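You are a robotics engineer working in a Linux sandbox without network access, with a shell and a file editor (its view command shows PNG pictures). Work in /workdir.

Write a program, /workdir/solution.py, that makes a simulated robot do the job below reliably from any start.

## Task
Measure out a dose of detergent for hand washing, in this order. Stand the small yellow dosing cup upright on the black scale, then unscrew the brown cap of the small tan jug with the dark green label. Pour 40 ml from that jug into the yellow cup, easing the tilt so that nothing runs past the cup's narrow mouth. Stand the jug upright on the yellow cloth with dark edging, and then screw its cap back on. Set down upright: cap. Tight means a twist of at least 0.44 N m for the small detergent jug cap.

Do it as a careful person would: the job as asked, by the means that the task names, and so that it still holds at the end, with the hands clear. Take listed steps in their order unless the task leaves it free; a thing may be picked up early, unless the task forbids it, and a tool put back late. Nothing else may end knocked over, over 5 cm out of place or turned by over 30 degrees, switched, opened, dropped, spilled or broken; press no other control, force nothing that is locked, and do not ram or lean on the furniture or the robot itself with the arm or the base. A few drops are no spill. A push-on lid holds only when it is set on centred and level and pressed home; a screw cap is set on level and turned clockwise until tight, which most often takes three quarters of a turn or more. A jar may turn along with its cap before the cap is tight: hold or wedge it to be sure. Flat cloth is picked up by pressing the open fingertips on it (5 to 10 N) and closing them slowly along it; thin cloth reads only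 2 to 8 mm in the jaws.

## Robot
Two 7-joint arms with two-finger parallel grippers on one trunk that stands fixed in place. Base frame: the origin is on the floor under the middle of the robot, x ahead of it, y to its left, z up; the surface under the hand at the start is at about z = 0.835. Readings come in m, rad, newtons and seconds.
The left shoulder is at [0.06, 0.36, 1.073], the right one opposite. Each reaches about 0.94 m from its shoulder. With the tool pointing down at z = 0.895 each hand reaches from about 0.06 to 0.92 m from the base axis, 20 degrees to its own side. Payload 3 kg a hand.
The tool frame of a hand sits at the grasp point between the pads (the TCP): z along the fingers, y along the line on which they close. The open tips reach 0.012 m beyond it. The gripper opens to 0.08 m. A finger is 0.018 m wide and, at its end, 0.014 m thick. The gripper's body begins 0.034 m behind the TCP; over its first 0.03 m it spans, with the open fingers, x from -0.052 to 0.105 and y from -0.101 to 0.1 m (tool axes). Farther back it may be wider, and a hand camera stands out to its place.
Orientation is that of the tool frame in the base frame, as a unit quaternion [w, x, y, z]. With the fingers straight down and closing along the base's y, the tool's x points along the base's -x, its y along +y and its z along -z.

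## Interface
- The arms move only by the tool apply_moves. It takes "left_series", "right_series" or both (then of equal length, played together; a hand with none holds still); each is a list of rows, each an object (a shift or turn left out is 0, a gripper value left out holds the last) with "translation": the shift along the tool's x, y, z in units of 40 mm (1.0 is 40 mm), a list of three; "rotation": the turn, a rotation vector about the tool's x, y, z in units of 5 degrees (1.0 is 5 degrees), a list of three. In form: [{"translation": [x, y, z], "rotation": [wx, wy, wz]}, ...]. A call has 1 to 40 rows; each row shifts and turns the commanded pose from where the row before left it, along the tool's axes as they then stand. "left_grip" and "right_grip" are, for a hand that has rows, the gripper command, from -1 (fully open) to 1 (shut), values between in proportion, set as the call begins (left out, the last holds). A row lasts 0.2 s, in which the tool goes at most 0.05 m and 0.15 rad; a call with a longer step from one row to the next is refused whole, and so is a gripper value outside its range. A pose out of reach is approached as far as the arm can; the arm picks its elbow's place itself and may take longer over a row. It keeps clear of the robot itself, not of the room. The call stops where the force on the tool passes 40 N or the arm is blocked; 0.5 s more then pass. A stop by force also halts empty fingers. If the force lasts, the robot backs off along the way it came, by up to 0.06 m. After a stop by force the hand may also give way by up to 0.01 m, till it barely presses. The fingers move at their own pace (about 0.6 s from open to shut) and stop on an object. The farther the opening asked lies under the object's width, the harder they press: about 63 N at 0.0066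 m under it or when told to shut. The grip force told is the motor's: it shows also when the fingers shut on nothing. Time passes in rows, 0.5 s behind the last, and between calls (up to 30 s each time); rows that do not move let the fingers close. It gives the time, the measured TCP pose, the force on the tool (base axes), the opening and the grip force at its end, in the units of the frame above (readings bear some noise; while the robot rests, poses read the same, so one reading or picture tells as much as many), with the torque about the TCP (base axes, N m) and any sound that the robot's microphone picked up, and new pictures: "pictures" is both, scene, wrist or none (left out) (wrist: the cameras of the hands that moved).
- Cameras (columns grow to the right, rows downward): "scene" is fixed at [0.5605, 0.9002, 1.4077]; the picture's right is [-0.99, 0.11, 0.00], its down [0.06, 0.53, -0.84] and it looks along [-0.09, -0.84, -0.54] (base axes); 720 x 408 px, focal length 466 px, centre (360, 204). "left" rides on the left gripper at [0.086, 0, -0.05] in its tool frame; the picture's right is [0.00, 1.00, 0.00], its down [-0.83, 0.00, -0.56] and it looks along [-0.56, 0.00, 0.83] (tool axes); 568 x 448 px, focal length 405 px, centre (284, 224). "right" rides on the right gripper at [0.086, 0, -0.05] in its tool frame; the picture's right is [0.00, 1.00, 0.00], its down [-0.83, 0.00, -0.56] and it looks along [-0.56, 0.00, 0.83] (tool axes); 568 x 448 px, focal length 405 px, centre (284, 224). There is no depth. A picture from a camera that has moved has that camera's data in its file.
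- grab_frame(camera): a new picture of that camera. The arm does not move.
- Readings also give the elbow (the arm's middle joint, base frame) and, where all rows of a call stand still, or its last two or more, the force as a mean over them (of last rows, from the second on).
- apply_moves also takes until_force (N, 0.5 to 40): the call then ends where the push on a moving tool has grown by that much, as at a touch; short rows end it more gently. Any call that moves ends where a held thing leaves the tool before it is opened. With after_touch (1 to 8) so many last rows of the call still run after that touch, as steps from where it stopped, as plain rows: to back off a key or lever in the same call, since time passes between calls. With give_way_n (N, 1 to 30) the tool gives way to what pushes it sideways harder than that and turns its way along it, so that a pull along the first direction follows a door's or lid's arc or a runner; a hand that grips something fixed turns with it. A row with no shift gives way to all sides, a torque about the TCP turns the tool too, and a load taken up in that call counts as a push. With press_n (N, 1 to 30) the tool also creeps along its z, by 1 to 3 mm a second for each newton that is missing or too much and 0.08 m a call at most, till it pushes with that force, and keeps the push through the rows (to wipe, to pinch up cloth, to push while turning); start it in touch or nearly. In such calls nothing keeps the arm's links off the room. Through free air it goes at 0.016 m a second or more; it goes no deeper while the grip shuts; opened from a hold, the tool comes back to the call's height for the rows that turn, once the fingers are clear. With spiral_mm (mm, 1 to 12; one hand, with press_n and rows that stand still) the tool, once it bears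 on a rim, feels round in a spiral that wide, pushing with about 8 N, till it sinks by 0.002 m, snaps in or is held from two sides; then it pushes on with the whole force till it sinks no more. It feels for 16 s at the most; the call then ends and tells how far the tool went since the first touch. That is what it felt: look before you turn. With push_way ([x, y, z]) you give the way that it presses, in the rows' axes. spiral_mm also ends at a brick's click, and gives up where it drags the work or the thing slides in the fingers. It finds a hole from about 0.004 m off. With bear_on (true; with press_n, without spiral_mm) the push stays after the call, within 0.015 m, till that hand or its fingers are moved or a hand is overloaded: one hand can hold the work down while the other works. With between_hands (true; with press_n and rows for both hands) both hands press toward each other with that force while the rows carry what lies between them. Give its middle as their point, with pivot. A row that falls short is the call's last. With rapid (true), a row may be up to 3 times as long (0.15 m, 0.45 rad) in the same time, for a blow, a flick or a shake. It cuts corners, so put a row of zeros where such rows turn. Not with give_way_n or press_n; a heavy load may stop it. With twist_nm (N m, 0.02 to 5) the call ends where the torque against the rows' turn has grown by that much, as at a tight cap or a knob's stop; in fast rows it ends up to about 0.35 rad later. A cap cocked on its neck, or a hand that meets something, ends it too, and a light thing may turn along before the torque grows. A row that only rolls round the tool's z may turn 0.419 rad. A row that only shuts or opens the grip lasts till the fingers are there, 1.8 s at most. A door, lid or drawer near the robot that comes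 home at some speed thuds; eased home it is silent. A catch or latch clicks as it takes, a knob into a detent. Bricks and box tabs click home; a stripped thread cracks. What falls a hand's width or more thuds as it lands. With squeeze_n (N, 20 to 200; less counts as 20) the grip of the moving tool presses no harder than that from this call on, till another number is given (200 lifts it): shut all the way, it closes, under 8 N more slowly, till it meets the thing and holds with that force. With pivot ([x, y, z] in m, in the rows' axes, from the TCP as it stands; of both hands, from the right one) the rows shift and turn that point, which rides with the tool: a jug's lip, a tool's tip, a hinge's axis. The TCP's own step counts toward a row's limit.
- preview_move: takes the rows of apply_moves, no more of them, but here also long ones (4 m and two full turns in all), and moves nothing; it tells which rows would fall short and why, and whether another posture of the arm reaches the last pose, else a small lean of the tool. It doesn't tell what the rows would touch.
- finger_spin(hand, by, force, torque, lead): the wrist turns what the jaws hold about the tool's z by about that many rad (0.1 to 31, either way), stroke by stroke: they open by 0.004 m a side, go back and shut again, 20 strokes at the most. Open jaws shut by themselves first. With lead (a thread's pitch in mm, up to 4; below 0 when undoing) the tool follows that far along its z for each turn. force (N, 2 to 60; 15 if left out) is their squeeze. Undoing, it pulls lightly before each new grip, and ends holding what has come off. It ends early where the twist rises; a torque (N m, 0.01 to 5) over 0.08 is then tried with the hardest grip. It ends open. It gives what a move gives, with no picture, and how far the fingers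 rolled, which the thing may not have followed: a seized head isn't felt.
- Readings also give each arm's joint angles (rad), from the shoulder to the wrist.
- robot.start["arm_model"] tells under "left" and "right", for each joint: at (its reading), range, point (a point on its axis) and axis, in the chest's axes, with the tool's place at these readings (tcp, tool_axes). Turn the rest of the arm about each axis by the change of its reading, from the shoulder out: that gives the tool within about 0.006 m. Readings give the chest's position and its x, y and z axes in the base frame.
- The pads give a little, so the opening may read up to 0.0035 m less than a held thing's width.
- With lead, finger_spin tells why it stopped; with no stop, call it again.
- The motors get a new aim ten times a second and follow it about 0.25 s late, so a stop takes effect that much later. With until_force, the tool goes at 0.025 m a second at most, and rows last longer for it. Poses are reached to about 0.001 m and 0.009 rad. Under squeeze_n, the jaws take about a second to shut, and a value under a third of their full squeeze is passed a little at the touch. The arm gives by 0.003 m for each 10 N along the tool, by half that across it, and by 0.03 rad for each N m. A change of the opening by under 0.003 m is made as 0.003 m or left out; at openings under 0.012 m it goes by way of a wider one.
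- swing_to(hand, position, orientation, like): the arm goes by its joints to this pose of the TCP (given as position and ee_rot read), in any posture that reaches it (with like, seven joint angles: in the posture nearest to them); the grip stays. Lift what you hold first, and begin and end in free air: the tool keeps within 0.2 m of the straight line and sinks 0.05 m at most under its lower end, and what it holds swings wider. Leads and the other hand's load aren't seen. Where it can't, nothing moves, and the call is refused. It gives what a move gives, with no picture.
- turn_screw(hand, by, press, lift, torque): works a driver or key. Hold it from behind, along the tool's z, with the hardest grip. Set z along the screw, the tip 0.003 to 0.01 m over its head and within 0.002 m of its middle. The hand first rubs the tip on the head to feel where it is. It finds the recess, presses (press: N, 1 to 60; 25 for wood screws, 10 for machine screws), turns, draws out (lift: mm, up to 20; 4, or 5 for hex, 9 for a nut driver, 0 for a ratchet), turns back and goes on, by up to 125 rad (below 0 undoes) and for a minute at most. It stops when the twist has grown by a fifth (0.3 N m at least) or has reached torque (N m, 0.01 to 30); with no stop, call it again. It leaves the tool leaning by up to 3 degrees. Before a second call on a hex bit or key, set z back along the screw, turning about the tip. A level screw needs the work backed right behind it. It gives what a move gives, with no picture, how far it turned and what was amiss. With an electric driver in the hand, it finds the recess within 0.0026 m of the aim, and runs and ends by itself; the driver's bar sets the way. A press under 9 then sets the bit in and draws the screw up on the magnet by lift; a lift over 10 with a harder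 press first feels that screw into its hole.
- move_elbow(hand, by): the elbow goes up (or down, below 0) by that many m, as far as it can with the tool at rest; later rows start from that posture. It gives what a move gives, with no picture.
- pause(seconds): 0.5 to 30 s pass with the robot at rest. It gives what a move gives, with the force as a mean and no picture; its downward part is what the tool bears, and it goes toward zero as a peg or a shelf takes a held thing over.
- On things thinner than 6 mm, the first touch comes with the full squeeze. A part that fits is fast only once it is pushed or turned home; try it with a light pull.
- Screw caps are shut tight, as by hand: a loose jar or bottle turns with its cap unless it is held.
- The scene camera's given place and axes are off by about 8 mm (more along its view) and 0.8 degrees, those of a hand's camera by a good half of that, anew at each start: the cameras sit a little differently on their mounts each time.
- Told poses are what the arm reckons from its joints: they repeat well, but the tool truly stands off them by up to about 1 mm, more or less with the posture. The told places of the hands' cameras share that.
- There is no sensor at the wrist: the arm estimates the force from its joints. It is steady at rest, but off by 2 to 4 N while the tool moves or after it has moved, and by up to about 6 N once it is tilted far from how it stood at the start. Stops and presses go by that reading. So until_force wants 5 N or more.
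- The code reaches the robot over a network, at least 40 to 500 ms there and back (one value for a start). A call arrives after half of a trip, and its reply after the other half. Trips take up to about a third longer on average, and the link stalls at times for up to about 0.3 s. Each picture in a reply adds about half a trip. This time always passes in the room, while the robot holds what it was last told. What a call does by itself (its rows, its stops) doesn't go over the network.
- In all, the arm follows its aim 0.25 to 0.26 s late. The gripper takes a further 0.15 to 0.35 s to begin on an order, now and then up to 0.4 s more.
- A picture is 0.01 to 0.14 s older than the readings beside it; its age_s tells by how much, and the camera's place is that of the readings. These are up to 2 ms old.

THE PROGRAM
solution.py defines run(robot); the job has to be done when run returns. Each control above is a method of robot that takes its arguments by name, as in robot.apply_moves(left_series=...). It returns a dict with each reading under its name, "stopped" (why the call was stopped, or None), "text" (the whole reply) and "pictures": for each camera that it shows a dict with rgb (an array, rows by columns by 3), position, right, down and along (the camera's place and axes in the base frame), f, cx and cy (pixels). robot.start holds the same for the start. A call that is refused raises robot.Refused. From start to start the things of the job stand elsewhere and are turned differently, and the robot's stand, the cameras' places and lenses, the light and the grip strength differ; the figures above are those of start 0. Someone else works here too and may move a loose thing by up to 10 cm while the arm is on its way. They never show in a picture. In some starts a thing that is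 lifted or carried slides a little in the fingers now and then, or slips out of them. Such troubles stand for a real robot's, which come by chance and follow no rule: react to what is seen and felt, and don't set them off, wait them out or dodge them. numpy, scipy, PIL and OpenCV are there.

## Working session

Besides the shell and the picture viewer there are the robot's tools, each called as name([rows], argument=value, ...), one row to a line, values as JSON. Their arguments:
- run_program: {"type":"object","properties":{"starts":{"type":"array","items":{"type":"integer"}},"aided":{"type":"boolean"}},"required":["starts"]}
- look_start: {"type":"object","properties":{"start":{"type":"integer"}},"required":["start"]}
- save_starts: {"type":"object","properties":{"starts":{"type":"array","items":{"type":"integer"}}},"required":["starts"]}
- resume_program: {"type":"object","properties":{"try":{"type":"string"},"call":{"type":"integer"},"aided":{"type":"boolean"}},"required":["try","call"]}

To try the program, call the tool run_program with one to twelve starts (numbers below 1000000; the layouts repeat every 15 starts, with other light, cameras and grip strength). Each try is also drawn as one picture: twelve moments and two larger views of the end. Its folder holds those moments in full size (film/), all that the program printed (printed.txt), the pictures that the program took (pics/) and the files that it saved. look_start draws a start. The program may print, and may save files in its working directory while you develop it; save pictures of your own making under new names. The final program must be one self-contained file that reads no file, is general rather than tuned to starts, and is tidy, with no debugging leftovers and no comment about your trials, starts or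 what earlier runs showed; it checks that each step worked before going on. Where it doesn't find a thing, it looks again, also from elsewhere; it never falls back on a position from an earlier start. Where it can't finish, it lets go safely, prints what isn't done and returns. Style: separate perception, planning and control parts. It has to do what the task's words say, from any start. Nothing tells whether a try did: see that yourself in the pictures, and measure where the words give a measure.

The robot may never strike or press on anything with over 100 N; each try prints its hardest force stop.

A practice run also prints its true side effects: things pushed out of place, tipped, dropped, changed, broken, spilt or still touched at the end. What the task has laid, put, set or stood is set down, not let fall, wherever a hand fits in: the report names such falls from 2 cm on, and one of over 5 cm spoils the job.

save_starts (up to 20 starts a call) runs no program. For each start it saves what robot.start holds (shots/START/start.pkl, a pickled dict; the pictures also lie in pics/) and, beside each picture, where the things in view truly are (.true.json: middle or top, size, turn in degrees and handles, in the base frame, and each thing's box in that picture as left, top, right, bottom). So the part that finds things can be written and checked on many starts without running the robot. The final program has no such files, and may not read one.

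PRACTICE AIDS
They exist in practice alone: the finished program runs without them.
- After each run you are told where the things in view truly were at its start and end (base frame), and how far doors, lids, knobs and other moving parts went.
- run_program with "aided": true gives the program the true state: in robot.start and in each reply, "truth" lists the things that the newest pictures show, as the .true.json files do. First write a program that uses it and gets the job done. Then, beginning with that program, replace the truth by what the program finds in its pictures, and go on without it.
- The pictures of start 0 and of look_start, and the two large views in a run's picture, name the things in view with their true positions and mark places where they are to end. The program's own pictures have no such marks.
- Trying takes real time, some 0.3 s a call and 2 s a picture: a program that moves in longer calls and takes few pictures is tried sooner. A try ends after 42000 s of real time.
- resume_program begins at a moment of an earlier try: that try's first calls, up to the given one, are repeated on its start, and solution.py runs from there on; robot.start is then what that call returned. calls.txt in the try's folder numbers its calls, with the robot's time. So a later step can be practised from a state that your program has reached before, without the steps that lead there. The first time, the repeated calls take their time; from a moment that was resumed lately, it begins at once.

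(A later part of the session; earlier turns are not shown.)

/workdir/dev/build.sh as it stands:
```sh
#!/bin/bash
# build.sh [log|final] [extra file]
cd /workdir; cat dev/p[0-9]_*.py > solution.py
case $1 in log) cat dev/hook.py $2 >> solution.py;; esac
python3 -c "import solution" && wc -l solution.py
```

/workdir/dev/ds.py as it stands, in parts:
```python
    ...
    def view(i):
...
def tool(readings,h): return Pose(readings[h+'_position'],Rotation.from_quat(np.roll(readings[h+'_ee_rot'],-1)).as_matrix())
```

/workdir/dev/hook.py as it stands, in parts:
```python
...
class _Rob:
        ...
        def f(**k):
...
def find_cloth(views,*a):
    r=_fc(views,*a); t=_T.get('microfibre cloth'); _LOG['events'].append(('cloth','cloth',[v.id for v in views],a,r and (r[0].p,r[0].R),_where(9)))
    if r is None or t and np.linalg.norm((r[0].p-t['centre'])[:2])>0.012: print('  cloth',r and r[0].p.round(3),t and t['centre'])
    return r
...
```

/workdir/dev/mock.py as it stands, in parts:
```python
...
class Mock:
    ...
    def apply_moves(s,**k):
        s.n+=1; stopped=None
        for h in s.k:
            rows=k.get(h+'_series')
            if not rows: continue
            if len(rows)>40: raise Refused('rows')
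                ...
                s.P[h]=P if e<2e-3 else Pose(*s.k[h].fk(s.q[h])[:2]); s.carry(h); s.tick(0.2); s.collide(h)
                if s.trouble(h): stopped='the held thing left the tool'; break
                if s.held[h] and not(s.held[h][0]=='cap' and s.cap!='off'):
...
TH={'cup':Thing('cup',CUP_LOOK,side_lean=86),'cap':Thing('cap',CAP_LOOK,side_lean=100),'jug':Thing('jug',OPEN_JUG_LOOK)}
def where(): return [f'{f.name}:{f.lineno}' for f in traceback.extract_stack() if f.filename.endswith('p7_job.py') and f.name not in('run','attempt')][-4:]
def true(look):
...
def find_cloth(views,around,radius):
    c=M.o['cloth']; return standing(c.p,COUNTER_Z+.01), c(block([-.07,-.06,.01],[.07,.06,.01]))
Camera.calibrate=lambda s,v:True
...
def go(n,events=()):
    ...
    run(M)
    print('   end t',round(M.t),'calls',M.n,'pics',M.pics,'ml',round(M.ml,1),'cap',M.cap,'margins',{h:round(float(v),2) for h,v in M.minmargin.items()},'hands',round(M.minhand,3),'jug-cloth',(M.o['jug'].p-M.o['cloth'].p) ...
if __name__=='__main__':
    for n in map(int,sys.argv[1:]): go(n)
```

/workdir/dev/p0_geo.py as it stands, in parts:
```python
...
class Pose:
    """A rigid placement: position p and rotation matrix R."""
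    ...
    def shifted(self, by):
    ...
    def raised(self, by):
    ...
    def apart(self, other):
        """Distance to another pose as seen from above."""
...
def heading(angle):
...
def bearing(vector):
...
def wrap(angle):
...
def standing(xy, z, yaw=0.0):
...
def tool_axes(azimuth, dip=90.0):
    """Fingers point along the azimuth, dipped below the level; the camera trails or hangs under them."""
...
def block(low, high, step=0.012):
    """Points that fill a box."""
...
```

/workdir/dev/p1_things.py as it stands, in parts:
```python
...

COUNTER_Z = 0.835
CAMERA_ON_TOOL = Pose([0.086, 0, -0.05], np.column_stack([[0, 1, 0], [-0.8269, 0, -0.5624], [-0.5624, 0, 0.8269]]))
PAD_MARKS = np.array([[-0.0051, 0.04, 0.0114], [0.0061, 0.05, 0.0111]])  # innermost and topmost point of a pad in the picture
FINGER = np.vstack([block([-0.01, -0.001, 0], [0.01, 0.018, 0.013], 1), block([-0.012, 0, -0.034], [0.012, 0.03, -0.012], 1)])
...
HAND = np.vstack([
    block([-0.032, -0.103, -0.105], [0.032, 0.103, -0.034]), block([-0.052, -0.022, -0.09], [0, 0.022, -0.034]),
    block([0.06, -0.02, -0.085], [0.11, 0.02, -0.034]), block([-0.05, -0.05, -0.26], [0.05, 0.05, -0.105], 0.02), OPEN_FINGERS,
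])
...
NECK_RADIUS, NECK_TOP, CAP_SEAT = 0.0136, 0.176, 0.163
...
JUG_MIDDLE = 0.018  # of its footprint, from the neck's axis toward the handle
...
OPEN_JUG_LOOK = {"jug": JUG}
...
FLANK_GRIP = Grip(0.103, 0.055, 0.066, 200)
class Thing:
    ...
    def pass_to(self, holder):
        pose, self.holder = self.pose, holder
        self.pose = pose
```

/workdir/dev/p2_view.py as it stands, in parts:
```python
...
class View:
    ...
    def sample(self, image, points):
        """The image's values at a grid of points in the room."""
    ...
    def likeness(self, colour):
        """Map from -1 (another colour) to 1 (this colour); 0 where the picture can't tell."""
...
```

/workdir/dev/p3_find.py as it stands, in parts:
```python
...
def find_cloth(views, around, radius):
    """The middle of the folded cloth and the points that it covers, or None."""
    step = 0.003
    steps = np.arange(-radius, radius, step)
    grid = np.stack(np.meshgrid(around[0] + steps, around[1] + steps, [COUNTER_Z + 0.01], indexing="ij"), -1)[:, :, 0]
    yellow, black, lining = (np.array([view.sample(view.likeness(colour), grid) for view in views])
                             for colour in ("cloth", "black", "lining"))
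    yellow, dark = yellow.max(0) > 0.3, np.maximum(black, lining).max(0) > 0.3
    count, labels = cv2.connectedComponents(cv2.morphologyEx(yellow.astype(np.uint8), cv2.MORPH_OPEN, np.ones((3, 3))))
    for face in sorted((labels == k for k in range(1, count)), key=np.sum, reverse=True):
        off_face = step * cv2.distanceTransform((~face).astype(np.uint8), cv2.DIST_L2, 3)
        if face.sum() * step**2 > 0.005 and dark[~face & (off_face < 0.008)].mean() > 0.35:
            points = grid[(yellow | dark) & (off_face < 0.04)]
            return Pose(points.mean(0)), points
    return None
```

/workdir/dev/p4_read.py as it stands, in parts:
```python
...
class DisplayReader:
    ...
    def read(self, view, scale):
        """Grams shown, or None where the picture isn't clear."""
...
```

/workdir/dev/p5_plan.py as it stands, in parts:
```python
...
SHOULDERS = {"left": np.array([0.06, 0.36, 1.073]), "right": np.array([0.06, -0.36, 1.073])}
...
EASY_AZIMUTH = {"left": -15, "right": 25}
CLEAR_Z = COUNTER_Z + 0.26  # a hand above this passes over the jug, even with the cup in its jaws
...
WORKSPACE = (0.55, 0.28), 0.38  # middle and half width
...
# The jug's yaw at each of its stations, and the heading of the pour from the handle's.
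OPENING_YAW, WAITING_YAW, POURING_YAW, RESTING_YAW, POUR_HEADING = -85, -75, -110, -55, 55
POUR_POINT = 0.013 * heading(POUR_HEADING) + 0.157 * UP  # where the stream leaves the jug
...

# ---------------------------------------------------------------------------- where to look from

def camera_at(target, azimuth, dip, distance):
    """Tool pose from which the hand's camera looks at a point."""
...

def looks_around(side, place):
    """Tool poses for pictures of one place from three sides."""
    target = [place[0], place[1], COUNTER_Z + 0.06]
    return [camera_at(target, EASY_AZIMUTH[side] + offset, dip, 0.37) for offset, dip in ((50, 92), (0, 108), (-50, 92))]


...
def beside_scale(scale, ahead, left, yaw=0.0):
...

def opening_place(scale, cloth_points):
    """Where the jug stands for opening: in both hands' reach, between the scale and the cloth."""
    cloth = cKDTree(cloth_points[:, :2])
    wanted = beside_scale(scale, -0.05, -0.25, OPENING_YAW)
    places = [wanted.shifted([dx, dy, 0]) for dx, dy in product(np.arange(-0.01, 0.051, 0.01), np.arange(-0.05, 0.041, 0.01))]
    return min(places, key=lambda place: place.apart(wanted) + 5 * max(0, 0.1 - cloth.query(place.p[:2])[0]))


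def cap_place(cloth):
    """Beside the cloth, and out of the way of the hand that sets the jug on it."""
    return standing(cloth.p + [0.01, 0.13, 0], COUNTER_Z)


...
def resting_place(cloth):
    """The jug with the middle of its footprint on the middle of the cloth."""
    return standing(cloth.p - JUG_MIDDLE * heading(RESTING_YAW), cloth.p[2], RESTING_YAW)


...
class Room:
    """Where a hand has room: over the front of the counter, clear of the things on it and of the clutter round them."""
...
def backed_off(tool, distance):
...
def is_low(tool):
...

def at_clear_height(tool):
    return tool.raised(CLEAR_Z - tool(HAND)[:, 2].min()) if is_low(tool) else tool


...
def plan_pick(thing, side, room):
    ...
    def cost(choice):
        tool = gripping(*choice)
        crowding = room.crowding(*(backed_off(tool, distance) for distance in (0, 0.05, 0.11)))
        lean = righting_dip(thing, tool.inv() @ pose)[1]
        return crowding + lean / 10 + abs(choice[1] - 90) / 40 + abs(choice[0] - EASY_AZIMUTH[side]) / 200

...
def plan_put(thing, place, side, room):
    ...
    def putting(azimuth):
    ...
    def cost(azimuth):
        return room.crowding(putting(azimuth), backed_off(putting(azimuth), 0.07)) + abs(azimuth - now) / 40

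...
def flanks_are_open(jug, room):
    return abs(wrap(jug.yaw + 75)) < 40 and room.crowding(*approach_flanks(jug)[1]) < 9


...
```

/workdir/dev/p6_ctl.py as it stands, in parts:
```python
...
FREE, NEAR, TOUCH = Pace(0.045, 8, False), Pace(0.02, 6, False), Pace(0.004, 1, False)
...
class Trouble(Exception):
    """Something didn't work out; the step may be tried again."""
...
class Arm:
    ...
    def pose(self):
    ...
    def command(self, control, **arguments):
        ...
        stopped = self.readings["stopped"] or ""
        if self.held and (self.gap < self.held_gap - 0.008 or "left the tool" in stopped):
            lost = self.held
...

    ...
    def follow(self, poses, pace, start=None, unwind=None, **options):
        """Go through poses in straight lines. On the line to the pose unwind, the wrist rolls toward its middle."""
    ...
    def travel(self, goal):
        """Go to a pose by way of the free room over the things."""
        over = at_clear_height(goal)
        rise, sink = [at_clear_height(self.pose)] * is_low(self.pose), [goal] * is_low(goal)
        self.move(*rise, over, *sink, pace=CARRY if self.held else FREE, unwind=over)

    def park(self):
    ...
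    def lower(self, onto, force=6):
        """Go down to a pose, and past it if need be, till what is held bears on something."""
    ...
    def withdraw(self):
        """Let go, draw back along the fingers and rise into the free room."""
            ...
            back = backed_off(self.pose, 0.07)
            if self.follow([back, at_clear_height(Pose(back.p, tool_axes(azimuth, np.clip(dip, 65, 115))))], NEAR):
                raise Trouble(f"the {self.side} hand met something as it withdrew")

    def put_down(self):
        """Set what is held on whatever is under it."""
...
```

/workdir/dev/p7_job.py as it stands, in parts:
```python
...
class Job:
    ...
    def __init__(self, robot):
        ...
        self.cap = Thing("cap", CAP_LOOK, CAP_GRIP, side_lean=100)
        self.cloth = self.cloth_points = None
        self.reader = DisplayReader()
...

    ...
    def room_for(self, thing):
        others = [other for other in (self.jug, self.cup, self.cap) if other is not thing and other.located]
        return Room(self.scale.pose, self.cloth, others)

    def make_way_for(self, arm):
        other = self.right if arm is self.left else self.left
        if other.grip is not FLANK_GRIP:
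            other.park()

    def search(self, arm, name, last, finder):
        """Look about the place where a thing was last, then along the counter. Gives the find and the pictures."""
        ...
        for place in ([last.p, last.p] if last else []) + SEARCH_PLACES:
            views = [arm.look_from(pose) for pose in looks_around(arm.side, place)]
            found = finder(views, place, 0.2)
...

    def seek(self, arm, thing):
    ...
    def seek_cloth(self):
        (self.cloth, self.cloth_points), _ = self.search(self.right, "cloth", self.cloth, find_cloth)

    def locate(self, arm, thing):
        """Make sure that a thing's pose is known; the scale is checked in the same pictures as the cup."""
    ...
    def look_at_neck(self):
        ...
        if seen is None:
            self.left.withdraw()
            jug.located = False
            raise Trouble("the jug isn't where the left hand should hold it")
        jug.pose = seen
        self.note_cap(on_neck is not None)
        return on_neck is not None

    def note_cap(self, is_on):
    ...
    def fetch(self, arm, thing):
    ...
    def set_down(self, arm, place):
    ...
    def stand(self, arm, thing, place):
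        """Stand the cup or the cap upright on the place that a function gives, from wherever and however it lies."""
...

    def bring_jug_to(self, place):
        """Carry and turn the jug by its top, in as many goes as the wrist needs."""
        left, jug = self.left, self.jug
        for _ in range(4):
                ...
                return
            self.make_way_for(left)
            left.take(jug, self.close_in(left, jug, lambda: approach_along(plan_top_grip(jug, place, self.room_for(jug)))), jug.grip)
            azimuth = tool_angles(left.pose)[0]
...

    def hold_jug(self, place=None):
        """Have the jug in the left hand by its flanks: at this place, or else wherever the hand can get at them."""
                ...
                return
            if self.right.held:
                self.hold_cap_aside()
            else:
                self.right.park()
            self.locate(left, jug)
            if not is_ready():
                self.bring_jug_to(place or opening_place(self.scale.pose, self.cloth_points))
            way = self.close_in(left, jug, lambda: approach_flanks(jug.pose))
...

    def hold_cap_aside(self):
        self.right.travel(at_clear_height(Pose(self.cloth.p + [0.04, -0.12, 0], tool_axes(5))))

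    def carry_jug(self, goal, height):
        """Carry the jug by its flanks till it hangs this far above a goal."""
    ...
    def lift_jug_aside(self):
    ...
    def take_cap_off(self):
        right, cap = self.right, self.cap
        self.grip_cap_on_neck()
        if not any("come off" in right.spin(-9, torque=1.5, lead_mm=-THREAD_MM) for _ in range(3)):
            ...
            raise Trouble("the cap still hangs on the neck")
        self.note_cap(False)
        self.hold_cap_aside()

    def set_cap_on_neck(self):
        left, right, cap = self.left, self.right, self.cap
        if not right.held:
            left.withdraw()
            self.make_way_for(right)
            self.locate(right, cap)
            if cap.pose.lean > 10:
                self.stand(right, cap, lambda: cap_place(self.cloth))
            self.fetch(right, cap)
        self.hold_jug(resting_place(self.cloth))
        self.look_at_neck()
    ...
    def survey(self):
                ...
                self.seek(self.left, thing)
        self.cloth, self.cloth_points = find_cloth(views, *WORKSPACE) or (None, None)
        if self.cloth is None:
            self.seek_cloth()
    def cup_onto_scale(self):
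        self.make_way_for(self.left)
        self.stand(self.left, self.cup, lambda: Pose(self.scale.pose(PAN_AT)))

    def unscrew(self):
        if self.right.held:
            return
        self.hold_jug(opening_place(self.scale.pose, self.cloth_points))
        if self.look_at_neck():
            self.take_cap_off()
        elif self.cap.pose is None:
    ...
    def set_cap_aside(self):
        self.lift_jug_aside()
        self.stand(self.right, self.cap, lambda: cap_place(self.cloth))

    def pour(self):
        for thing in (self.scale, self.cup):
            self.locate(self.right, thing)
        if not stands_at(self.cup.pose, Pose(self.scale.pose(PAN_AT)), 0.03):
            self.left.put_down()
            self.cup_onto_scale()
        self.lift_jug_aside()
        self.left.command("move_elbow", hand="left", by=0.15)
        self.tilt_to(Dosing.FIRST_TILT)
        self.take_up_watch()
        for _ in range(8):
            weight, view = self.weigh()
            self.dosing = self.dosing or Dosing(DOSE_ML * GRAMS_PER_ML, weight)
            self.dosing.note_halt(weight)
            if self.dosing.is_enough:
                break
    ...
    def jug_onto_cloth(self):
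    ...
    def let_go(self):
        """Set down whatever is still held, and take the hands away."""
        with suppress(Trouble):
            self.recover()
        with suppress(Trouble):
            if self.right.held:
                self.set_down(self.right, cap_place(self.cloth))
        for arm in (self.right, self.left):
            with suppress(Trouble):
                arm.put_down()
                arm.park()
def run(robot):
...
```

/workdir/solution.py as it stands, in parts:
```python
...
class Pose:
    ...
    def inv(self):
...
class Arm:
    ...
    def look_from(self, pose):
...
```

```bash
cd /workdir/dev; python3 - <<'EOF'
def sub(p,pairs):
    s=open(p).read()
    for a,b in pairs:
        assert a in s,(p,a)
        s=s.replace(a,b)
    open(p,'w').write(s)
sub('p5_plan.py',[
('POUR_HEADING = -85, -75, -110, -55, 55','POUR_HEADING = -85, -75, -110, -70, 55'),
('''# ---------------------------------------------------------------------------- where to look from
''','''def overreach(side, tool):
    """How far the wrist would lie beyond the arm's easy reach."""
    wrist = tool.inv()(SHOULDERS[side]) + [0, 0, 0.21]
    return max(0, np.hypot(wrist[2], np.linalg.norm(wrist[:2]) - 0.088) - 0.695)


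def within_reach(side, tool):
    """The pose, drawn toward the shoulder if need be."""
    return tool.shifted(-1.2 * overreach(side, tool) * heading(bearing(tool.p - SHOULDERS[side])))


def hands_apart(first, second):
    return cKDTree(first(HAND)).query(second(HAND))[0].min()


# ---------------------------------------------------------------------------- where to look from
'''),
('''def looks_around(side, place):
    """Tool poses for pictures of one place from three sides."""
    target = [place[0], place[1], COUNTER_Z + 0.06]
    return [camera_at(target, EASY_AZIMUTH[side] + offset, dip, 0.37) for offset, dip in ((50, 92), (0, 108), (-50, 92))]
''','''def looks_around(side, place, other_hand):
    """Tool poses for pictures of one place from three sides, clear of the other hand."""
    poses = [within_reach(side, camera_at([*place[:2], COUNTER_Z + 0.06], EASY_AZIMUTH[side] + offset, dip, 0.37))
             for offset, dip in ((50, 92), (0, 108), (-50, 92), (-75, 100), (-100, 92))]
    return [pose for pose in poses if hands_apart(pose, other_hand) > 0.05][:3]
'''),
('''def opening_place(scale, cloth_points):
    """Where the jug stands for opening: in both hands' reach, between the scale and the cloth."""
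    cloth = cKDTree(cloth_points[:, :2])
    wanted = beside_scale(scale, -0.05, -0.25, OPENING_YAW)
    places = [wanted.shifted([dx, dy, 0]) for dx, dy in product(np.arange(-0.01, 0.051, 0.01), np.arange(-0.05, 0.041, 0.01))]
    return min(places, key=lambda place: place.apart(wanted) + 5 * max(0, 0.1 - cloth.query(place.p[:2])[0]))


def cap_place(cloth):
    """Beside the cloth, and out of the way of the hand that sets the jug on it."""
    return standing(cloth.p + [0.01, 0.13, 0], COUNTER_Z)
''','''def off_cloth(wanted, cloth, clearance):
    """The place nearest to the one wanted that leaves this much room to the cloth."""
    places = [wanted.shifted([dx, dy, 0]) for dx, dy in product(np.arange(-0.02, 0.051, 0.01), np.arange(-0.05, 0.061, 0.01))]
    return min(places, key=lambda place: place.apart(wanted) + 5 * max(0, clearance - cloth.distance(place.p)))


def opening_place(scale, cloth):
    """Where the jug stands for opening: in both hands' reach, between the scale and the cloth."""
    return off_cloth(beside_scale(scale, -0.05, -0.25, OPENING_YAW), cloth, 0.1)


def cap_place(scale, cloth):
    return off_cloth(beside_scale(scale, 0.02, -0.28), cloth, 0.04)
'''),
('''    return standing(cloth.p - JUG_MIDDLE * heading(RESTING_YAW), cloth.p[2], RESTING_YAW)''',
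 '''    return standing(cloth.p - JUG_MIDDLE * heading(RESTING_YAW), CLOTH_Z, RESTING_YAW)'''),
('''        crowding = room.crowding(*(backed_off(tool, distance) for distance in (0, 0.05, 0.11)))
''','''        way = [backed_off(tool, distance) for distance in (0, 0.05, 0.11)]
        crowding = room.crowding(*way) + 200 * max(overreach(side, pose) for pose in way)
'''),
('''        return room.crowding(putting(azimuth), backed_off(putting(azimuth), 0.07)) + abs(azimuth - now) / 40''',
 '''        tool = putting(azimuth)
        return room.crowding(tool, backed_off(tool, 0.07)) + 200 * overreach(side, tool) + abs(azimuth - now) / 40'''),
('''def at_clear_height(tool):
    return tool.raised(CLEAR_Z - tool(HAND)[:, 2].min()) if is_low(tool) else tool
''','''def at_clear_height(side, tool):
    return within_reach(side, tool.raised(CLEAR_Z - tool(HAND)[:, 2].min())) if is_low(tool) else tool
'''),
("abs(wrap(jug.yaw + 75)) < 40","abs(wrap(jug.yaw + 91)) < 29"),
])
sub('p6_ctl.py',[
('''or "left the tool" in stopped):''','''or f"({self.side} hand): the held thing left" in stopped):'''),
('''        over = at_clear_height(goal)
        rise, sink = [at_clear_height(self.pose)] * is_low(self.pose), [goal] * is_low(goal)''','''        over = at_clear_height(self.side, goal)
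        rise, sink = [at_clear_height(self.side, self.pose)] * is_low(self.pose), [goal] * is_low(goal)'''),
('''            if self.follow([back, at_clear_height(Pose(back.p, tool_axes(azimuth, np.clip(dip, 65, 115))))], NEAR):''',
 '''            if self.follow([back, at_clear_height(self.side, Pose(back.p, tool_axes(azimuth, np.clip(dip, 65, 115))))], NEAR):'''),
])
sub('p1_things.py',[
('''COUNTER_Z = 0.835
''','''COUNTER_Z = 0.835
CLOTH_Z = COUNTER_Z + 0.009
'''),
('''        self.pose = pose
''','''        self.pose = pose


class Cloth:
    """The folded cloth as seen from above: the outline round some points, and its middle."""

    def __init__(self, points):
        self.outline = cv2.convexHull(points[:, :2].astype(np.float32))
        moments = cv2.moments(self.outline)
        self.p = np.array([moments["m10"] / moments["m00"], moments["m01"] / moments["m00"], CLOTH_Z])

    def distance(self, point):
        """How far a point lies outside; below 0 inside."""
        return -cv2.pointPolygonTest(self.outline, (point[0], point[1]), True)
'''),
])
sub('p3_find.py',[
('''    """The middle of the folded cloth and the points that it covers, or None."""''','''    """The yellow cloth with dark edging within a square about a place, or None. The jug may stand on it."""'''),
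("[COUNTER_Z + 0.01], indexing","[CLOTH_Z], indexing"),
('''    yellow, black, lining = (np.array([view.sample(view.likeness(colour), grid) for view in views])
                             for colour in ("cloth", "black", "lining"))
    yellow, dark = yellow.max(0) > 0.3, np.maximum(black, lining).max(0) > 0.3
    count, labels = cv2.connectedComponents(cv2.morphologyEx(yellow.astype(np.uint8), cv2.MORPH_OPEN, np.ones((3, 3))))
    for face in sorted((labels == k for k in range(1, count)), key=np.sum, reverse=True):
        off_face = step * cv2.distanceTransform((~face).astype(np.uint8), cv2.DIST_L2, 3)
        if face.sum() * step**2 > 0.005 and dark[~face & (off_face < 0.008)].mean() > 0.35:
            points = grid[(yellow | dark) & (off_face < 0.04)]
            return Pose(points.mean(0)), points
    return None
''','''    yellow, black, lining, jug = (np.array([view.sample(view.likeness(colour), grid) for view in views])
                                  for colour in ("cloth", "black", "lining", "jug"))
    yellow = cv2.morphologyEx((yellow.max(0) > 0.3).astype(np.uint8), cv2.MORPH_OPEN, np.ones((3, 3))) > 0
    dark, hidden = np.maximum(black, lining).max(0) > 0.3, np.sum(jug > 0, axis=0) >= np.sum(jug != 0, axis=0).clip(1)
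    count, labels = cv2.connectedComponents(cv2.dilate((yellow | hidden).astype(np.uint8), np.ones((3, 3))))
    for face in sorted((yellow & (labels == k) for k in range(1, count)), key=np.sum, reverse=True):
        off_face = step * cv2.distanceTransform((~face).astype(np.uint8), cv2.DIST_L2, 3)
        if face.sum() * step**2 > 0.003 and dark[~face & ~hidden & (off_face < 0.008)].mean() > 0.35:
            return Cloth(grid[face | dark & (off_face < 0.025)])
    return None
'''),
])
sub('p7_job.py',[
("self.cloth = self.cloth_points = None","self.cloth = None"),
('''        others = [other for other in (self.jug, self.cup, self.cap) if other is not thing and other.located]
        return Room(self.scale.pose, self.cloth, others)

    def make_way_for(self, arm):
        other = self.right if arm is self.left else self.left
        if other.grip is not FLANK_GRIP:
            other.park()
''','''        things = [self.jug, self.cup] + [self.cap] * (self.jug.look is OPEN_JUG_LOOK)
        return Room(self.scale.pose, self.cloth, [other for other in things if other is not thing and other.located])

    def other(self, arm):
        return self.right if arm is self.left else self.left

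    def make_way_for(self, arm):
        """Take the other hand out of the way. A cap that it holds stays over the counter, and the jug stays where it is."""
        other = self.other(arm)
        if other.held is self.cap:
            other.travel(at_clear_height(other.side, Pose(self.cloth.p + [0.04, -0.12, 0], tool_axes(5))))
        elif not other.held:
            other.park()
'''),
("for pose in looks_around(arm.side, place)]","for pose in looks_around(arm.side, place, self.other(arm).pose)]"),
('''        (self.cloth, self.cloth_points), _ = self.search(''','''        self.cloth, _ = self.search('''),
('''            self.left.withdraw()
            jug.located = False
            raise Trouble("the jug isn't where the left hand should hold it")''','''            self.release_jug()
            raise Trouble("the jug isn't where the left hand should hold it")'''),
("< 15\n\n    def bring_jug_to","< 8\n\n    def bring_jug_to"),
('''            if self.right.held:
                self.hold_cap_aside()
            else:
                self.right.park()
''','''            self.make_way_for(left)
'''),
("opening_place(self.scale.pose, self.cloth_points)","opening_place(self.scale.pose, self.cloth)"),
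('''    def hold_cap_aside(self):
        self.right.travel(at_clear_height(Pose(self.cloth.p + [0.04, -0.12, 0], tool_axes(5))))
''','''    def release_jug(self):
        self.make_way_for(self.left)
        self.left.withdraw()
        self.jug.located = False

    def settle_jug_on_cloth(self):
        """See that the jug stands in the middle of the cloth, and move it there if it doesn't."""
        self.release_jug()
        self.cloth = find_cloth(self.seek(self.left, self.jug), self.cloth.p, 0.2) or self.cloth
        self.bring_jug_to(resting_place(self.cloth))
'''),
('''        self.note_cap(False)
        self.hold_cap_aside()
''','''        self.note_cap(False)
        self.make_way_for(self.left)
'''),
('''        left, right, cap = self.left, self.right, self.cap
        if not right.held:
            left.withdraw()
            self.make_way_for(right)
            self.locate(right, cap)
            if cap.pose.lean > 10:
                self.stand(right, cap, lambda: cap_place(self.cloth))
            self.fetch(right, cap)
        self.hold_jug''','''        right, cap = self.right, self.cap
        self.hold_jug'''),
('''        self.cloth, self.cloth_points = find_cloth(views, *WORKSPACE) or (None, None)
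''','''        self.cloth = find_cloth(views, *WORKSPACE)
'''),
('''        self.lift_jug_aside()
        self.seek_cloth()
        self.right.park()
        place = resting_place(self.cloth)
        self.carry_jug(place, 0.018)
        self.left.lower(place @ self.jug.in_holder.inv(), force=7)
        if self.jug.pose.p[2] < COUNTER_Z + 0.002:
            raise Trouble("the jug came down beside the cloth")
        self.left.withdraw()
        self.jug.located = False
        self.locate(self.left, self.jug)
        self.bring_jug_to(place)

    def screw_cap_on(self):
        right, cap = self.right, self.cap
        if right.held or cap.pose.p[2] < self.jug.pose.p[2] + CAP_SEAT / 2:
            self.set_cap_on_neck()
''','''        """The cap is picked up first, since the jug would leave the hand no room for that."""
        right, cap = self.right, self.cap
        if not right.held:
            self.lift_jug_aside()
            self.seek_cloth()
            self.locate(right, cap)
            if cap.pose.lean > 10:
                self.set_cap_aside()
            self.fetch(right, cap)
        self.make_way_for(self.left)
        self.hold_jug()
        self.carry_jug(resting_place(self.cloth), 0.018)
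        self.left.lower(resting_place(self.cloth) @ self.jug.in_holder.inv(), force=7)
        self.settle_jug_on_cloth()

    def screw_cap_on(self):
        right, cap = self.right, self.cap
        if not right.held and cap.pose.p[2] < self.jug.pose.p[2] + CAP_SEAT / 2:
            self.jug_onto_cloth()
        if right.held:
            self.set_cap_on_neck()
'''),
('''        self.left.withdraw()
        self.cap.located = self.jug.located = self.cup.located = False
        self.locate(self.left, self.jug)
        self.bring_jug_to(resting_place(self.cloth))
        self.cup_onto_scale()''','''        self.settle_jug_on_cloth()
        self.cup.located = False
        self.cup_onto_scale()'''),
("cap_place(self.cloth)","cap_place(self.scale.pose, self.cloth)"),
('''        with suppress(Trouble):
            if self.right.held:
                self.set_down(self.right, cap_place(self.scale.pose, self.cloth))
        for arm in (self.right, self.left):
            with suppress(Trouble):
                arm.put_down()
                arm.park()
''','''            self.make_way_for(self.left)
        for arm in (self.left, self.right):
            with suppress(Trouble):
                if arm.held is self.cap:
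                    self.set_down(arm, cap_place(self.scale.pose, self.cloth))
            with suppress(Trouble):
                arm.put_down()
                arm.park()
'''),
])
s=open('mock.py').read()
s=s.replace("return standing(c.p,COUNTER_Z+.01), c(block([-.07,-.06,.01],[.07,.06,.01]))","return Cloth(c(block([-.07,-.06,.01],[.07,.06,.01])))")
s=s.replace("stopped='the held thing left the tool'","stopped=f'({h} hand): the held thing left the tool'")
s=s.replace("""    run(M)
    print('   end t'""","""    globals()['print']=lambda *a:None if str(a[0]).startswith(('The scale shows','The job is done')) else __builtins__.print(*a) if hasattr(__builtins__,'print') else __builtins__['print'](*a)
    run(M)
    print('   end t'""")
s=s.replace("[f'{f.name}:{f.lineno}' for f in traceback.extract_stack() if f.filename.endswith('p7_job.py') and f.name not in('run','attempt')][-4:]","[f'{f.name}:{f.lineno}' for f in traceback.extract_stack() if f.filename.endswith('p7_job.py') and f.name not in('run','attempt')][-3:]")
open('mock.py','w').write(s)
s=open('hook.py').read()
s=s.replace("r and (r[0].p,r[0].R)","r and (r.p,r.outline)").replace("r[0].p","r.p")
open('hook.py','w').write(s)
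EOF
(python3 mock.py 0 1 2 > /tmp/m1.txt 2>&1 &  python3 mock.py 3 10 11 > /tmp/m2.txt 2>&1; wait); cat /tmp/m1.txt /tmp/m2.txt | cut -c1-200 | head -50
```

```text
== start 0 ()
   end t 410 calls 175 pics 119 ml 38.9 cap tight margins {'left': 0.39, 'right': 0.43} hands 0.024 jug-cloth [-0.006  0.017  0.009] cup [-0.  0.  0.] 0
== start 1 ()
   end t 411 calls 175 pics 119 ml 38.9 cap tight margins {'left': 0.21, 'right': 0.44} hands 0.024 jug-cloth [-0.006  0.017  0.009] cup [0. 0. 0.] 0
== start 2 ()
   end t 407 calls 175 pics 119 ml 38.9 cap tight margins {'left': 0.2, 'right': 0.46} hands 0.024 jug-cloth [-0.006  0.017  0.009] cup [0. 0. 0.] 0
== start 3 ()
   end t 405 calls 175 pics 119 ml 38.9 cap tight margins {'left': 0.54, 'right': 0.45} hands 0.024 jug-cloth [-0.006  0.017  0.009] cup [-0.  0.  0.] 0
== start 10 ()
   end t 403 calls 175 pics 119 ml 38.9 cap tight margins {'left': 0.45, 'right': 0.39} hands 0.024 jug-cloth [-0.006  0.017  0.009] cup [0. 0. 0.] 0
== start 11 ()
   end t 406 calls 175 pics 119 ml 38.9 cap tight margins {'left': 0.26, 'right': 0.45} hands 0.024 jug-cloth [-0.006  0.017  0.009] cup [0. 0. 0.] 0
```

```bash
cd /workdir; dev/build.sh log; ls runs/014_start13/pics | head -12; python3 dev/mont.py view/a.png 2 1 $(ls runs/014_start13/pics/*_left.png | sed -n '2p;3p')
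```

```text
1672 solution.py
000_left.json
000_left.png
000_right.json
000_right.png
000_scene.json
000_scene.png
003_right.json
003_right.png
006_right.json
006_right.png
008_right.json
008_right.png
```

View /workdir/view/a.png

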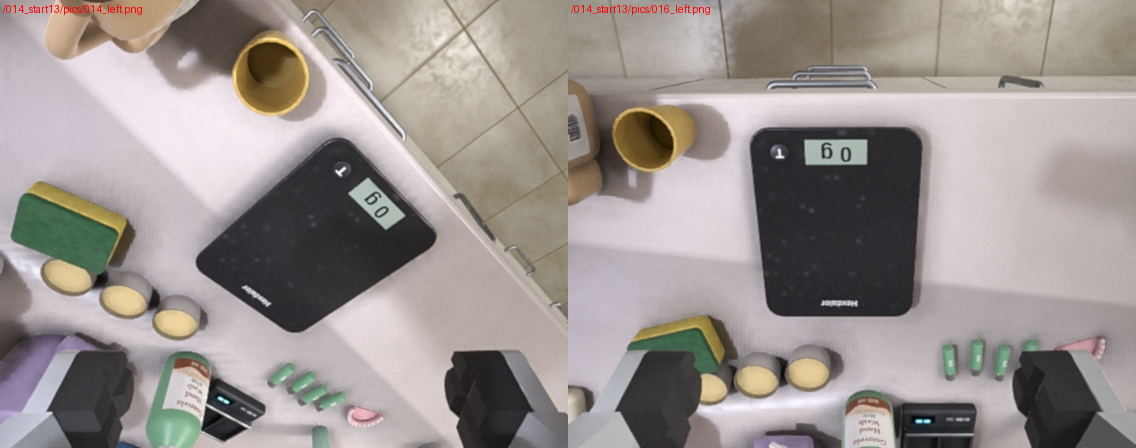

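```bash
cd /workdir; cat > /tmp/x.py <<'EOF'

def run(robot):
    a=Arm(robot,'left')
    a.look_from(camera_at((0.5,0.75,0.84),20,90,0.45)); a.look_from(camera_at((0.5,0.9,0.84),80,80,0.5))
EOF
cat dev/p[0-9]_*.py /tmp/x.py > solution.py
```

```text
(no output)
```

run_program(starts=[13], aided=true)

```text
start 13: the program ran to its end; ended at 6 s after 4 calls; force stops 0; side effects: none; picture: runs/018_start13/film.png
truly, at the start (base frame, m): dosing cap middle [0.424, 0.235, 0.864], turned 109.0 degrees; powder scale pan top [0.548, 0.4, 0.853], turned -90.0 degrees; small detergent jug middle [0.432, 0.132, 0.923], turned -2.0 degrees; microfibre cloth middle [0.551, -0.02, 0.844], its own corners [[0.499, -0.071, 0.838], [0.665, -0.044, 0.841], [0.605, 0.051, 0.839], [0.441, 0.03, 0.838]], 45% lying open; spray can cap middle [0.522, -0.192, 0.968], turned 70.0 degrees; face mist nozzle middle [0.522, -0.192, 0.964], slid to -0.0 (shut 0.0, open 0.004); small detergent jug cap middle [0.414, 0.133, 1.019], turned -2.0 degrees; powder scale middle [0.53, 0.4, 0.844], turned -90.0 degrees; spray can middle [0.522, -0.192, 0.895], turned 70.0 degrees; hand wash bottle pump middle [0.79, 0.435, 0.996], slid to -0.0 (shut 0.0, open 0.013); powder scale tare button middle [0.444, 0.345, 0.854], slid to -0.0 (shut 0.0, open 0.002); penlight battery middle [0.718, 0.537, 0.842], turned 9.0 degrees; penlight battery middle [0.71, 0.57, 0.842], turned 4.0 degrees; wax tin middle [0.72, 0.36, 0.848], turned -90.0 degrees; electric toothbrush power button middle [0.763, 0.69, 0.935], slid to -0.0 (shut 0.0, open 0.002); spray bottle middle [0.82, 0.12, 0.97], turned 110.0 degrees
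truly, at the end (base frame, m): dosing cap middle [0.424, 0.235, 0.864], turned 109.0 degrees; powder scale pan top [0.548, 0.4, 0.853], turned -90.0 degrees; small detergent jug middle [0.432, 0.132, 0.923], turned -2.0 degrees; microfibre cloth middle [0.551, -0.02, 0.844], its own corners [[0.499, -0.071, 0.838], [0.665, -0.044, 0.841], [0.605, 0.051, 0.839], [0.441, 0.03, 0.838]], 45% lying open; spray can cap middle [0.522, -0.192, 0.968], turned 70.0 degrees; face mist nozzle middle [0.522, -0.192, 0.964], slid to -0.0 (shut 0.0, open 0.004); small detergent jug cap middle [0.414, 0.133, 1.019], turned -2.0 degrees; spray can middle [0.522, -0.192, 0.895], turned 70.0 degrees; lotion bottle pump middle [0.76, 0.87, 1.006], slid to -0.0 (shut 0.0, open 0.013); powder scale middle [0.53, 0.4, 0.844], turned -90.0 degrees; penlight battery middle [0.71, 0.634, 0.842], turned -6.0 degrees; spray bottle middle [0.82, 0.12, 0.97], turned 110.0 degrees; dental retainer middle [0.708, 0.703, 0.84], turned -70.0 degrees; soap bar middle [0.8, 0.025, 0.848], turned -10.0 degrees; powder scale tare button middle [0.444, 0.345, 0.854], slid to -0.0 (shut 0.0, open 0.002); travel pot middle [0.685, 0.87, 0.855], turned -90.0 degrees
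truly, parts that move: face mist nozzle slides from 0 (shut) to 4 (open) mm: -0 at the start, -0 to -0 on the way, -0 at the end; hand wash bottle pump slides from 0 (shut) to 13 (open) mm: -0 at the start, -0 to -0 on the way, -0 at the end; powder scale tare button slides from 0 (shut) to 2 (open) mm: -0 at the start, -0 to -0 on the way, -0 at the end; electric toothbrush power button slides from 0 (shut) to 2 (open) mm: -0 at the start, -0 to -0 on the way, -0 at the end; lotion bottle pump slides from 0 (shut) to 13 (open) mm: -0 at the start, -0 to -0 on the way, -0 at the end
```

```bash
cd /workdir; dev/build.sh log; python3 dev/mont.py view/a.png 2 1 $(ls runs/018_start13/pics/*_left.png | sed -n '2p;3p')
```

```text
1672 solution.py
```

View /workdir/view/a.png

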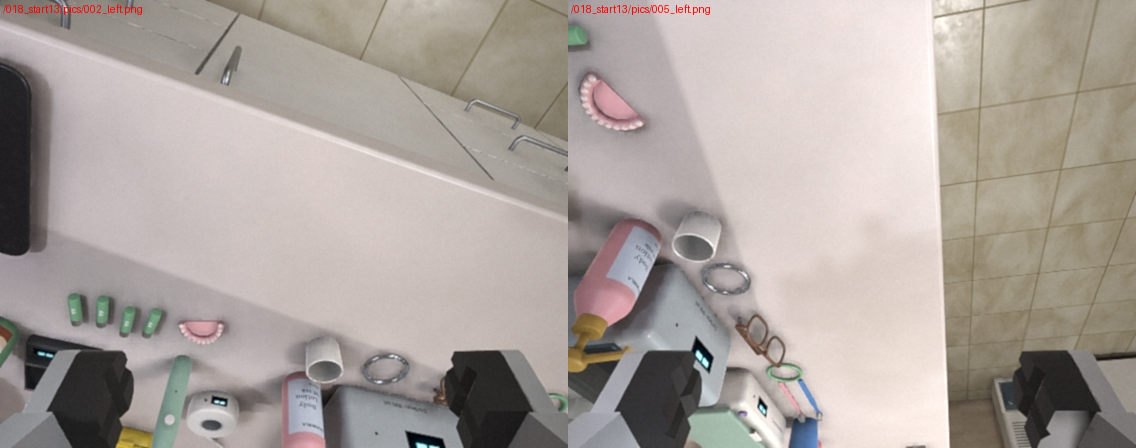

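run_program(starts=[10,4], aided=true)

```text
start 10: the program ran to its end; ended at 456 s after 291 calls; force stops 0; side effects: small detergent/cap tipped; small detergent is still touched; picture: runs/019_start10/film.png
truly, at the start (base frame, m): dosing cap middle [0.596, 0.342, 0.864], turned -125.0 degrees; powder scale pan top [0.548, 0.5, 0.853], turned -90.0 degrees; small detergent jug middle [0.457, 0.241, 0.923], turned -83.0 degrees; microfibre cloth middle [0.551, 0.08, 0.844], its own corners [[0.499, 0.029, 0.838], [0.665, 0.056, 0.841], [0.605, 0.151, 0.839], [0.441, 0.13, 0.838]], 45% lying open; spray can cap middle [0.522, -0.092, 0.968], turned 70.0 degrees; face mist nozzle middle [0.522, -0.092, 0.964], slid to -0.0 (shut 0.0, open 0.004); small detergent jug cap middle [0.455, 0.259, 1.019], turned -83.0 degrees; spray can middle [0.522, -0.092, 0.895], turned 70.0 degrees; powder scale tare button middle [0.444, 0.445, 0.854], slid to -0.0 (shut 0.0, open 0.002); powder scale middle [0.53, 0.5, 0.844], turned -90.0 degrees; spray bottle trigger middle [0.833, 0.186, 1.06], turned to -0.0 degrees (shut 0.0, open 20.0); hand wash bottle pump middle [0.79, 0.535, 0.996], slid to -0.0 (shut 0.0, open 0.013); wax tin middle [0.72, 0.46, 0.848], turned -90.0 degrees; spray bottle middle [0.82, 0.22, 0.97], turned 110.0 degrees; soap bar middle [0.8, 0.125, 0.848], turned -10.0 degrees; wax tin middle [0.732, 0.395, 0.848], turned -90.0 degrees
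truly, at the end (base frame, m): small detergent jug middle [0.553, 0.094, 0.937], turned -72.0 degrees; microfibre cloth middle [0.551, 0.08, 0.843], its own corners [[0.499, 0.029, 0.838], [0.665, 0.058, 0.841], [0.605, 0.15, 0.84], [0.441, 0.129, 0.838]], 46% lying open; spray can cap middle [0.522, -0.092, 0.968], turned 70.0 degrees; face mist nozzle middle [0.522, -0.092, 0.964], slid to -0.0 (shut 0.0, open 0.004); spray can middle [0.522, -0.092, 0.895], turned 70.0 degrees; soap bar middle [0.8, 0.125, 0.848], turned -10.0 degrees; spray bottle middle [0.82, 0.22, 0.97], turned 110.0 degrees; small detergent jug cap middle [0.838, -0.001, 0.852], turned -124.0 degrees; big detergent jug middle [0.473, -0.291, 0.952], turned -97.0 degrees; powder scale tare button middle [0.444, 0.445, 0.854], slid to -0.0 (shut 0.0, open 0.002); powder scale middle [0.53, 0.5, 0.844], turned -90.0 degrees
truly, parts that move: face mist nozzle slides from 0 (shut) to 4 (open) mm: -0 at the start, -0 to -0 on the way, -0 at the end; powder scale tare button slides from 0 (shut) to 2 (open) mm: -0 at the start, -0 to -0 on the way, -0 at the end; spray bottle trigger turns from 0 (shut) to 20 (open) degrees: -0 at the start, -0 to -0 on the way, -0 at the end; hand wash bottle pump slides from 0 (shut) to 13 (open) mm: -0 at the start, -0 to -0 on the way, -0 at the end; wax warmer dial turns from 0 (shut) to 120 (open) degrees: 0 at the start, 0 to 0 on the way, 0 at the end; make-up drawer slides from 0 (shut) to 608 (open) mm: 0 at the start, 0 to 0 on the way, 0 at the end; lotion bottle pump slides from 0 (shut) to 13 (open) mm: -0 at the start, -0 to -0 on the way, -0 at the end; electric toothbrush power button slides from 0 (shut) to 2 (open) mm: -0 at the start, -0 to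 -0 on the way, -0 at the end
  cloth [0.546 0.093 0.844] [0.551, 0.08, 0.844]
  cloth [0.553 0.094 0.844] [0.551, 0.08, 0.844]
  cloth None [0.552, 0.08, 0.843]
  none: confirm OPEN_JUG_LOOK v 101 ['confirm', '_check'] ([0.554, 0.112, 0.934], 11)
Trouble: the jug found nothing to stand on
Trouble: the jug found nothing to stand on
Trouble: the jug found nothing to stand on
Trouble: the jug found nothing to stand on
Trouble: the jug found nothing to stand on
  call 289 apply_moves 451.9 None {'heard': 'thud, thud'} ['let_go', 'put_down', 'withdraw']
The scale shows 42 g more than with the empty cup: 40.0 ml.
Not done: screw the cap back on; check the result.
steps [(20, 30), (37, 67), (67, 154), (78, 185), (218, 325), (255, 402), (283, 441)]

start 4: the program ran to its end; ended at 365 s after 288 calls; force stops 0; side effects: small detergent/cap tipped; small detergent is still touched; picture: runs/019_start4/film.png
truly, at the start (base frame, m): dosing cap middle [0.532, 0.301, 0.864], turned -29.0 degrees; powder scale pan top [0.498, 0.45, 0.853], turned -90.0 degrees; small detergent jug middle [0.414, 0.148, 0.923], turned -164.0 degrees; microfibre cloth middle [0.501, 0.03, 0.844], its own corners [[0.449, -0.021, 0.838], [0.615, 0.006, 0.841], [0.555, 0.101, 0.839], [0.391, 0.08, 0.838]], 45% lying open; hair oil bottle middle [0.764, -0.035, 1.251], turned -93.0 degrees; cleansing oil bottle middle [0.765, 0.038, 1.261], turned -95.0 degrees; spray bottle trigger middle [0.783, 0.135, 1.06], turned to -0.0 degrees (shut 0.0, open 20.0); small detergent jug cap middle [0.432, 0.153, 1.019], turned -164.0 degrees; hand wash bottle pump middle [0.74, 0.485, 0.996], slid to -0.0 (shut 0.0, open 0.013); powder scale middle [0.48, 0.45, 0.844],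 turned -90.0 degrees; spray bottle middle [0.77, 0.17, 0.97], turned 110.0 degrees; electric toothbrush head middle [0.722, 0.74, 1.053], turned to -40.0 degrees (shut -40.0, open 40.0); powder scale tare button middle [0.394, 0.395, 0.854], slid to -0.0 (shut 0.0, open 0.002); soap bar middle [0.75, 0.075, 0.848], turned -10.0 degrees; hand wash bottle middle [0.75, 0.485, 0.902], turned -90.0 degrees; wax tin middle [0.67, 0.41, 0.848], turned -90.0 degrees
truly, at the end (base frame, m): small detergent jug middle [0.507, 0.047, 0.936], turned -70.0 degrees; microfibre cloth middle [0.502, 0.03, 0.843], its own corners [[0.449, -0.021, 0.838], [0.615, 0.007, 0.841], [0.555, 0.101, 0.84], [0.391, 0.08, 0.838]], 46% lying open; detergent jug cap middle [0.427, -0.312, 1.076], turned -97.0 degrees; spray can cap middle [0.472, -0.142, 0.968], turned 70.0 degrees; face mist nozzle middle [0.472, -0.142, 0.964], slid to -0.0 (shut 0.0, open 0.004); small detergent jug cap middle [0.448, -0.089, 0.852], turned -24.0 degrees; spray can middle [0.472, -0.142, 0.895], turned 70.0 degrees; sponge middle [0.64, 0.25, 0.851]; spray bottle middle [0.77, 0.17, 0.97], turned 110.0 degrees; soap bar middle [0.75, 0.075, 0.848], turned -10.0 degrees; big detergent jug middle [0.423, -0.341, 0.952], turned -97.0 degrees; cleansing oil bottle middle [0.765, 0.038, 1.261], turned -95.0 degrees; hair oil bottle middle [0.764, -0.035, 1.251], turned -93.0 degrees
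truly, parts that move: spray bottle trigger turns from 0 (shut) to 20 (open) degrees: -0 at the start, -0 to -0 on the way, -0 at the end; hand wash bottle pump slides from 0 (shut) to 13 (open) mm: -0 at the start, -0 to -0 on the way, -0 at the end; electric toothbrush head turns from -40 (shut) to 40 (open) degrees: -40 at the start, -40 to -40 on the way, -40 at the end; powder scale tare button slides from 0 (shut) to 2 (open) mm: -0 at the start, -0 to -0 on the way, -0 at the end; electric toothbrush power button slides from 0 (shut) to 2 (open) mm: -0 at the start, -0 to -0 on the way, -0 at the end; face mist nozzle slides from 0 (shut) to 4 (open) mm: -0 at the start, -0 to -0 on the way, -0 at the end; wax warmer dial turns from 0 (shut) to 120 (open) degrees: 0 at the start, 0 to 0 on the way, 0 at the end
  cloth [0.508 0.045 0.844] [0.501, 0.03, 0.844]
  cloth None [0.501, 0.03, 0.843]
  none: confirm OPEN_JUG_LOOK v 101 ['confirm', '_check'] ([0.508, 0.08, 0.932], 12)
Trouble: the jug found nothing to stand on
Trouble: the jug found nothing to stand on
Trouble: the jug found nothing to stand on
Trouble: the jug found nothing to stand on
Trouble: the jug found nothing to stand on
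  call 286 apply_moves 361.5 None {'heard': 'thud'} ['let_go', 'put_down', 'withdraw']
The scale shows 42 g more than with the empty cup: 40.0 ml.
Not done: screw the cap back on; check the result.
steps [(20, 21), (37, 51), (64, 132), (75, 159), (217, 255), (255, 322), (280, 353)]
```

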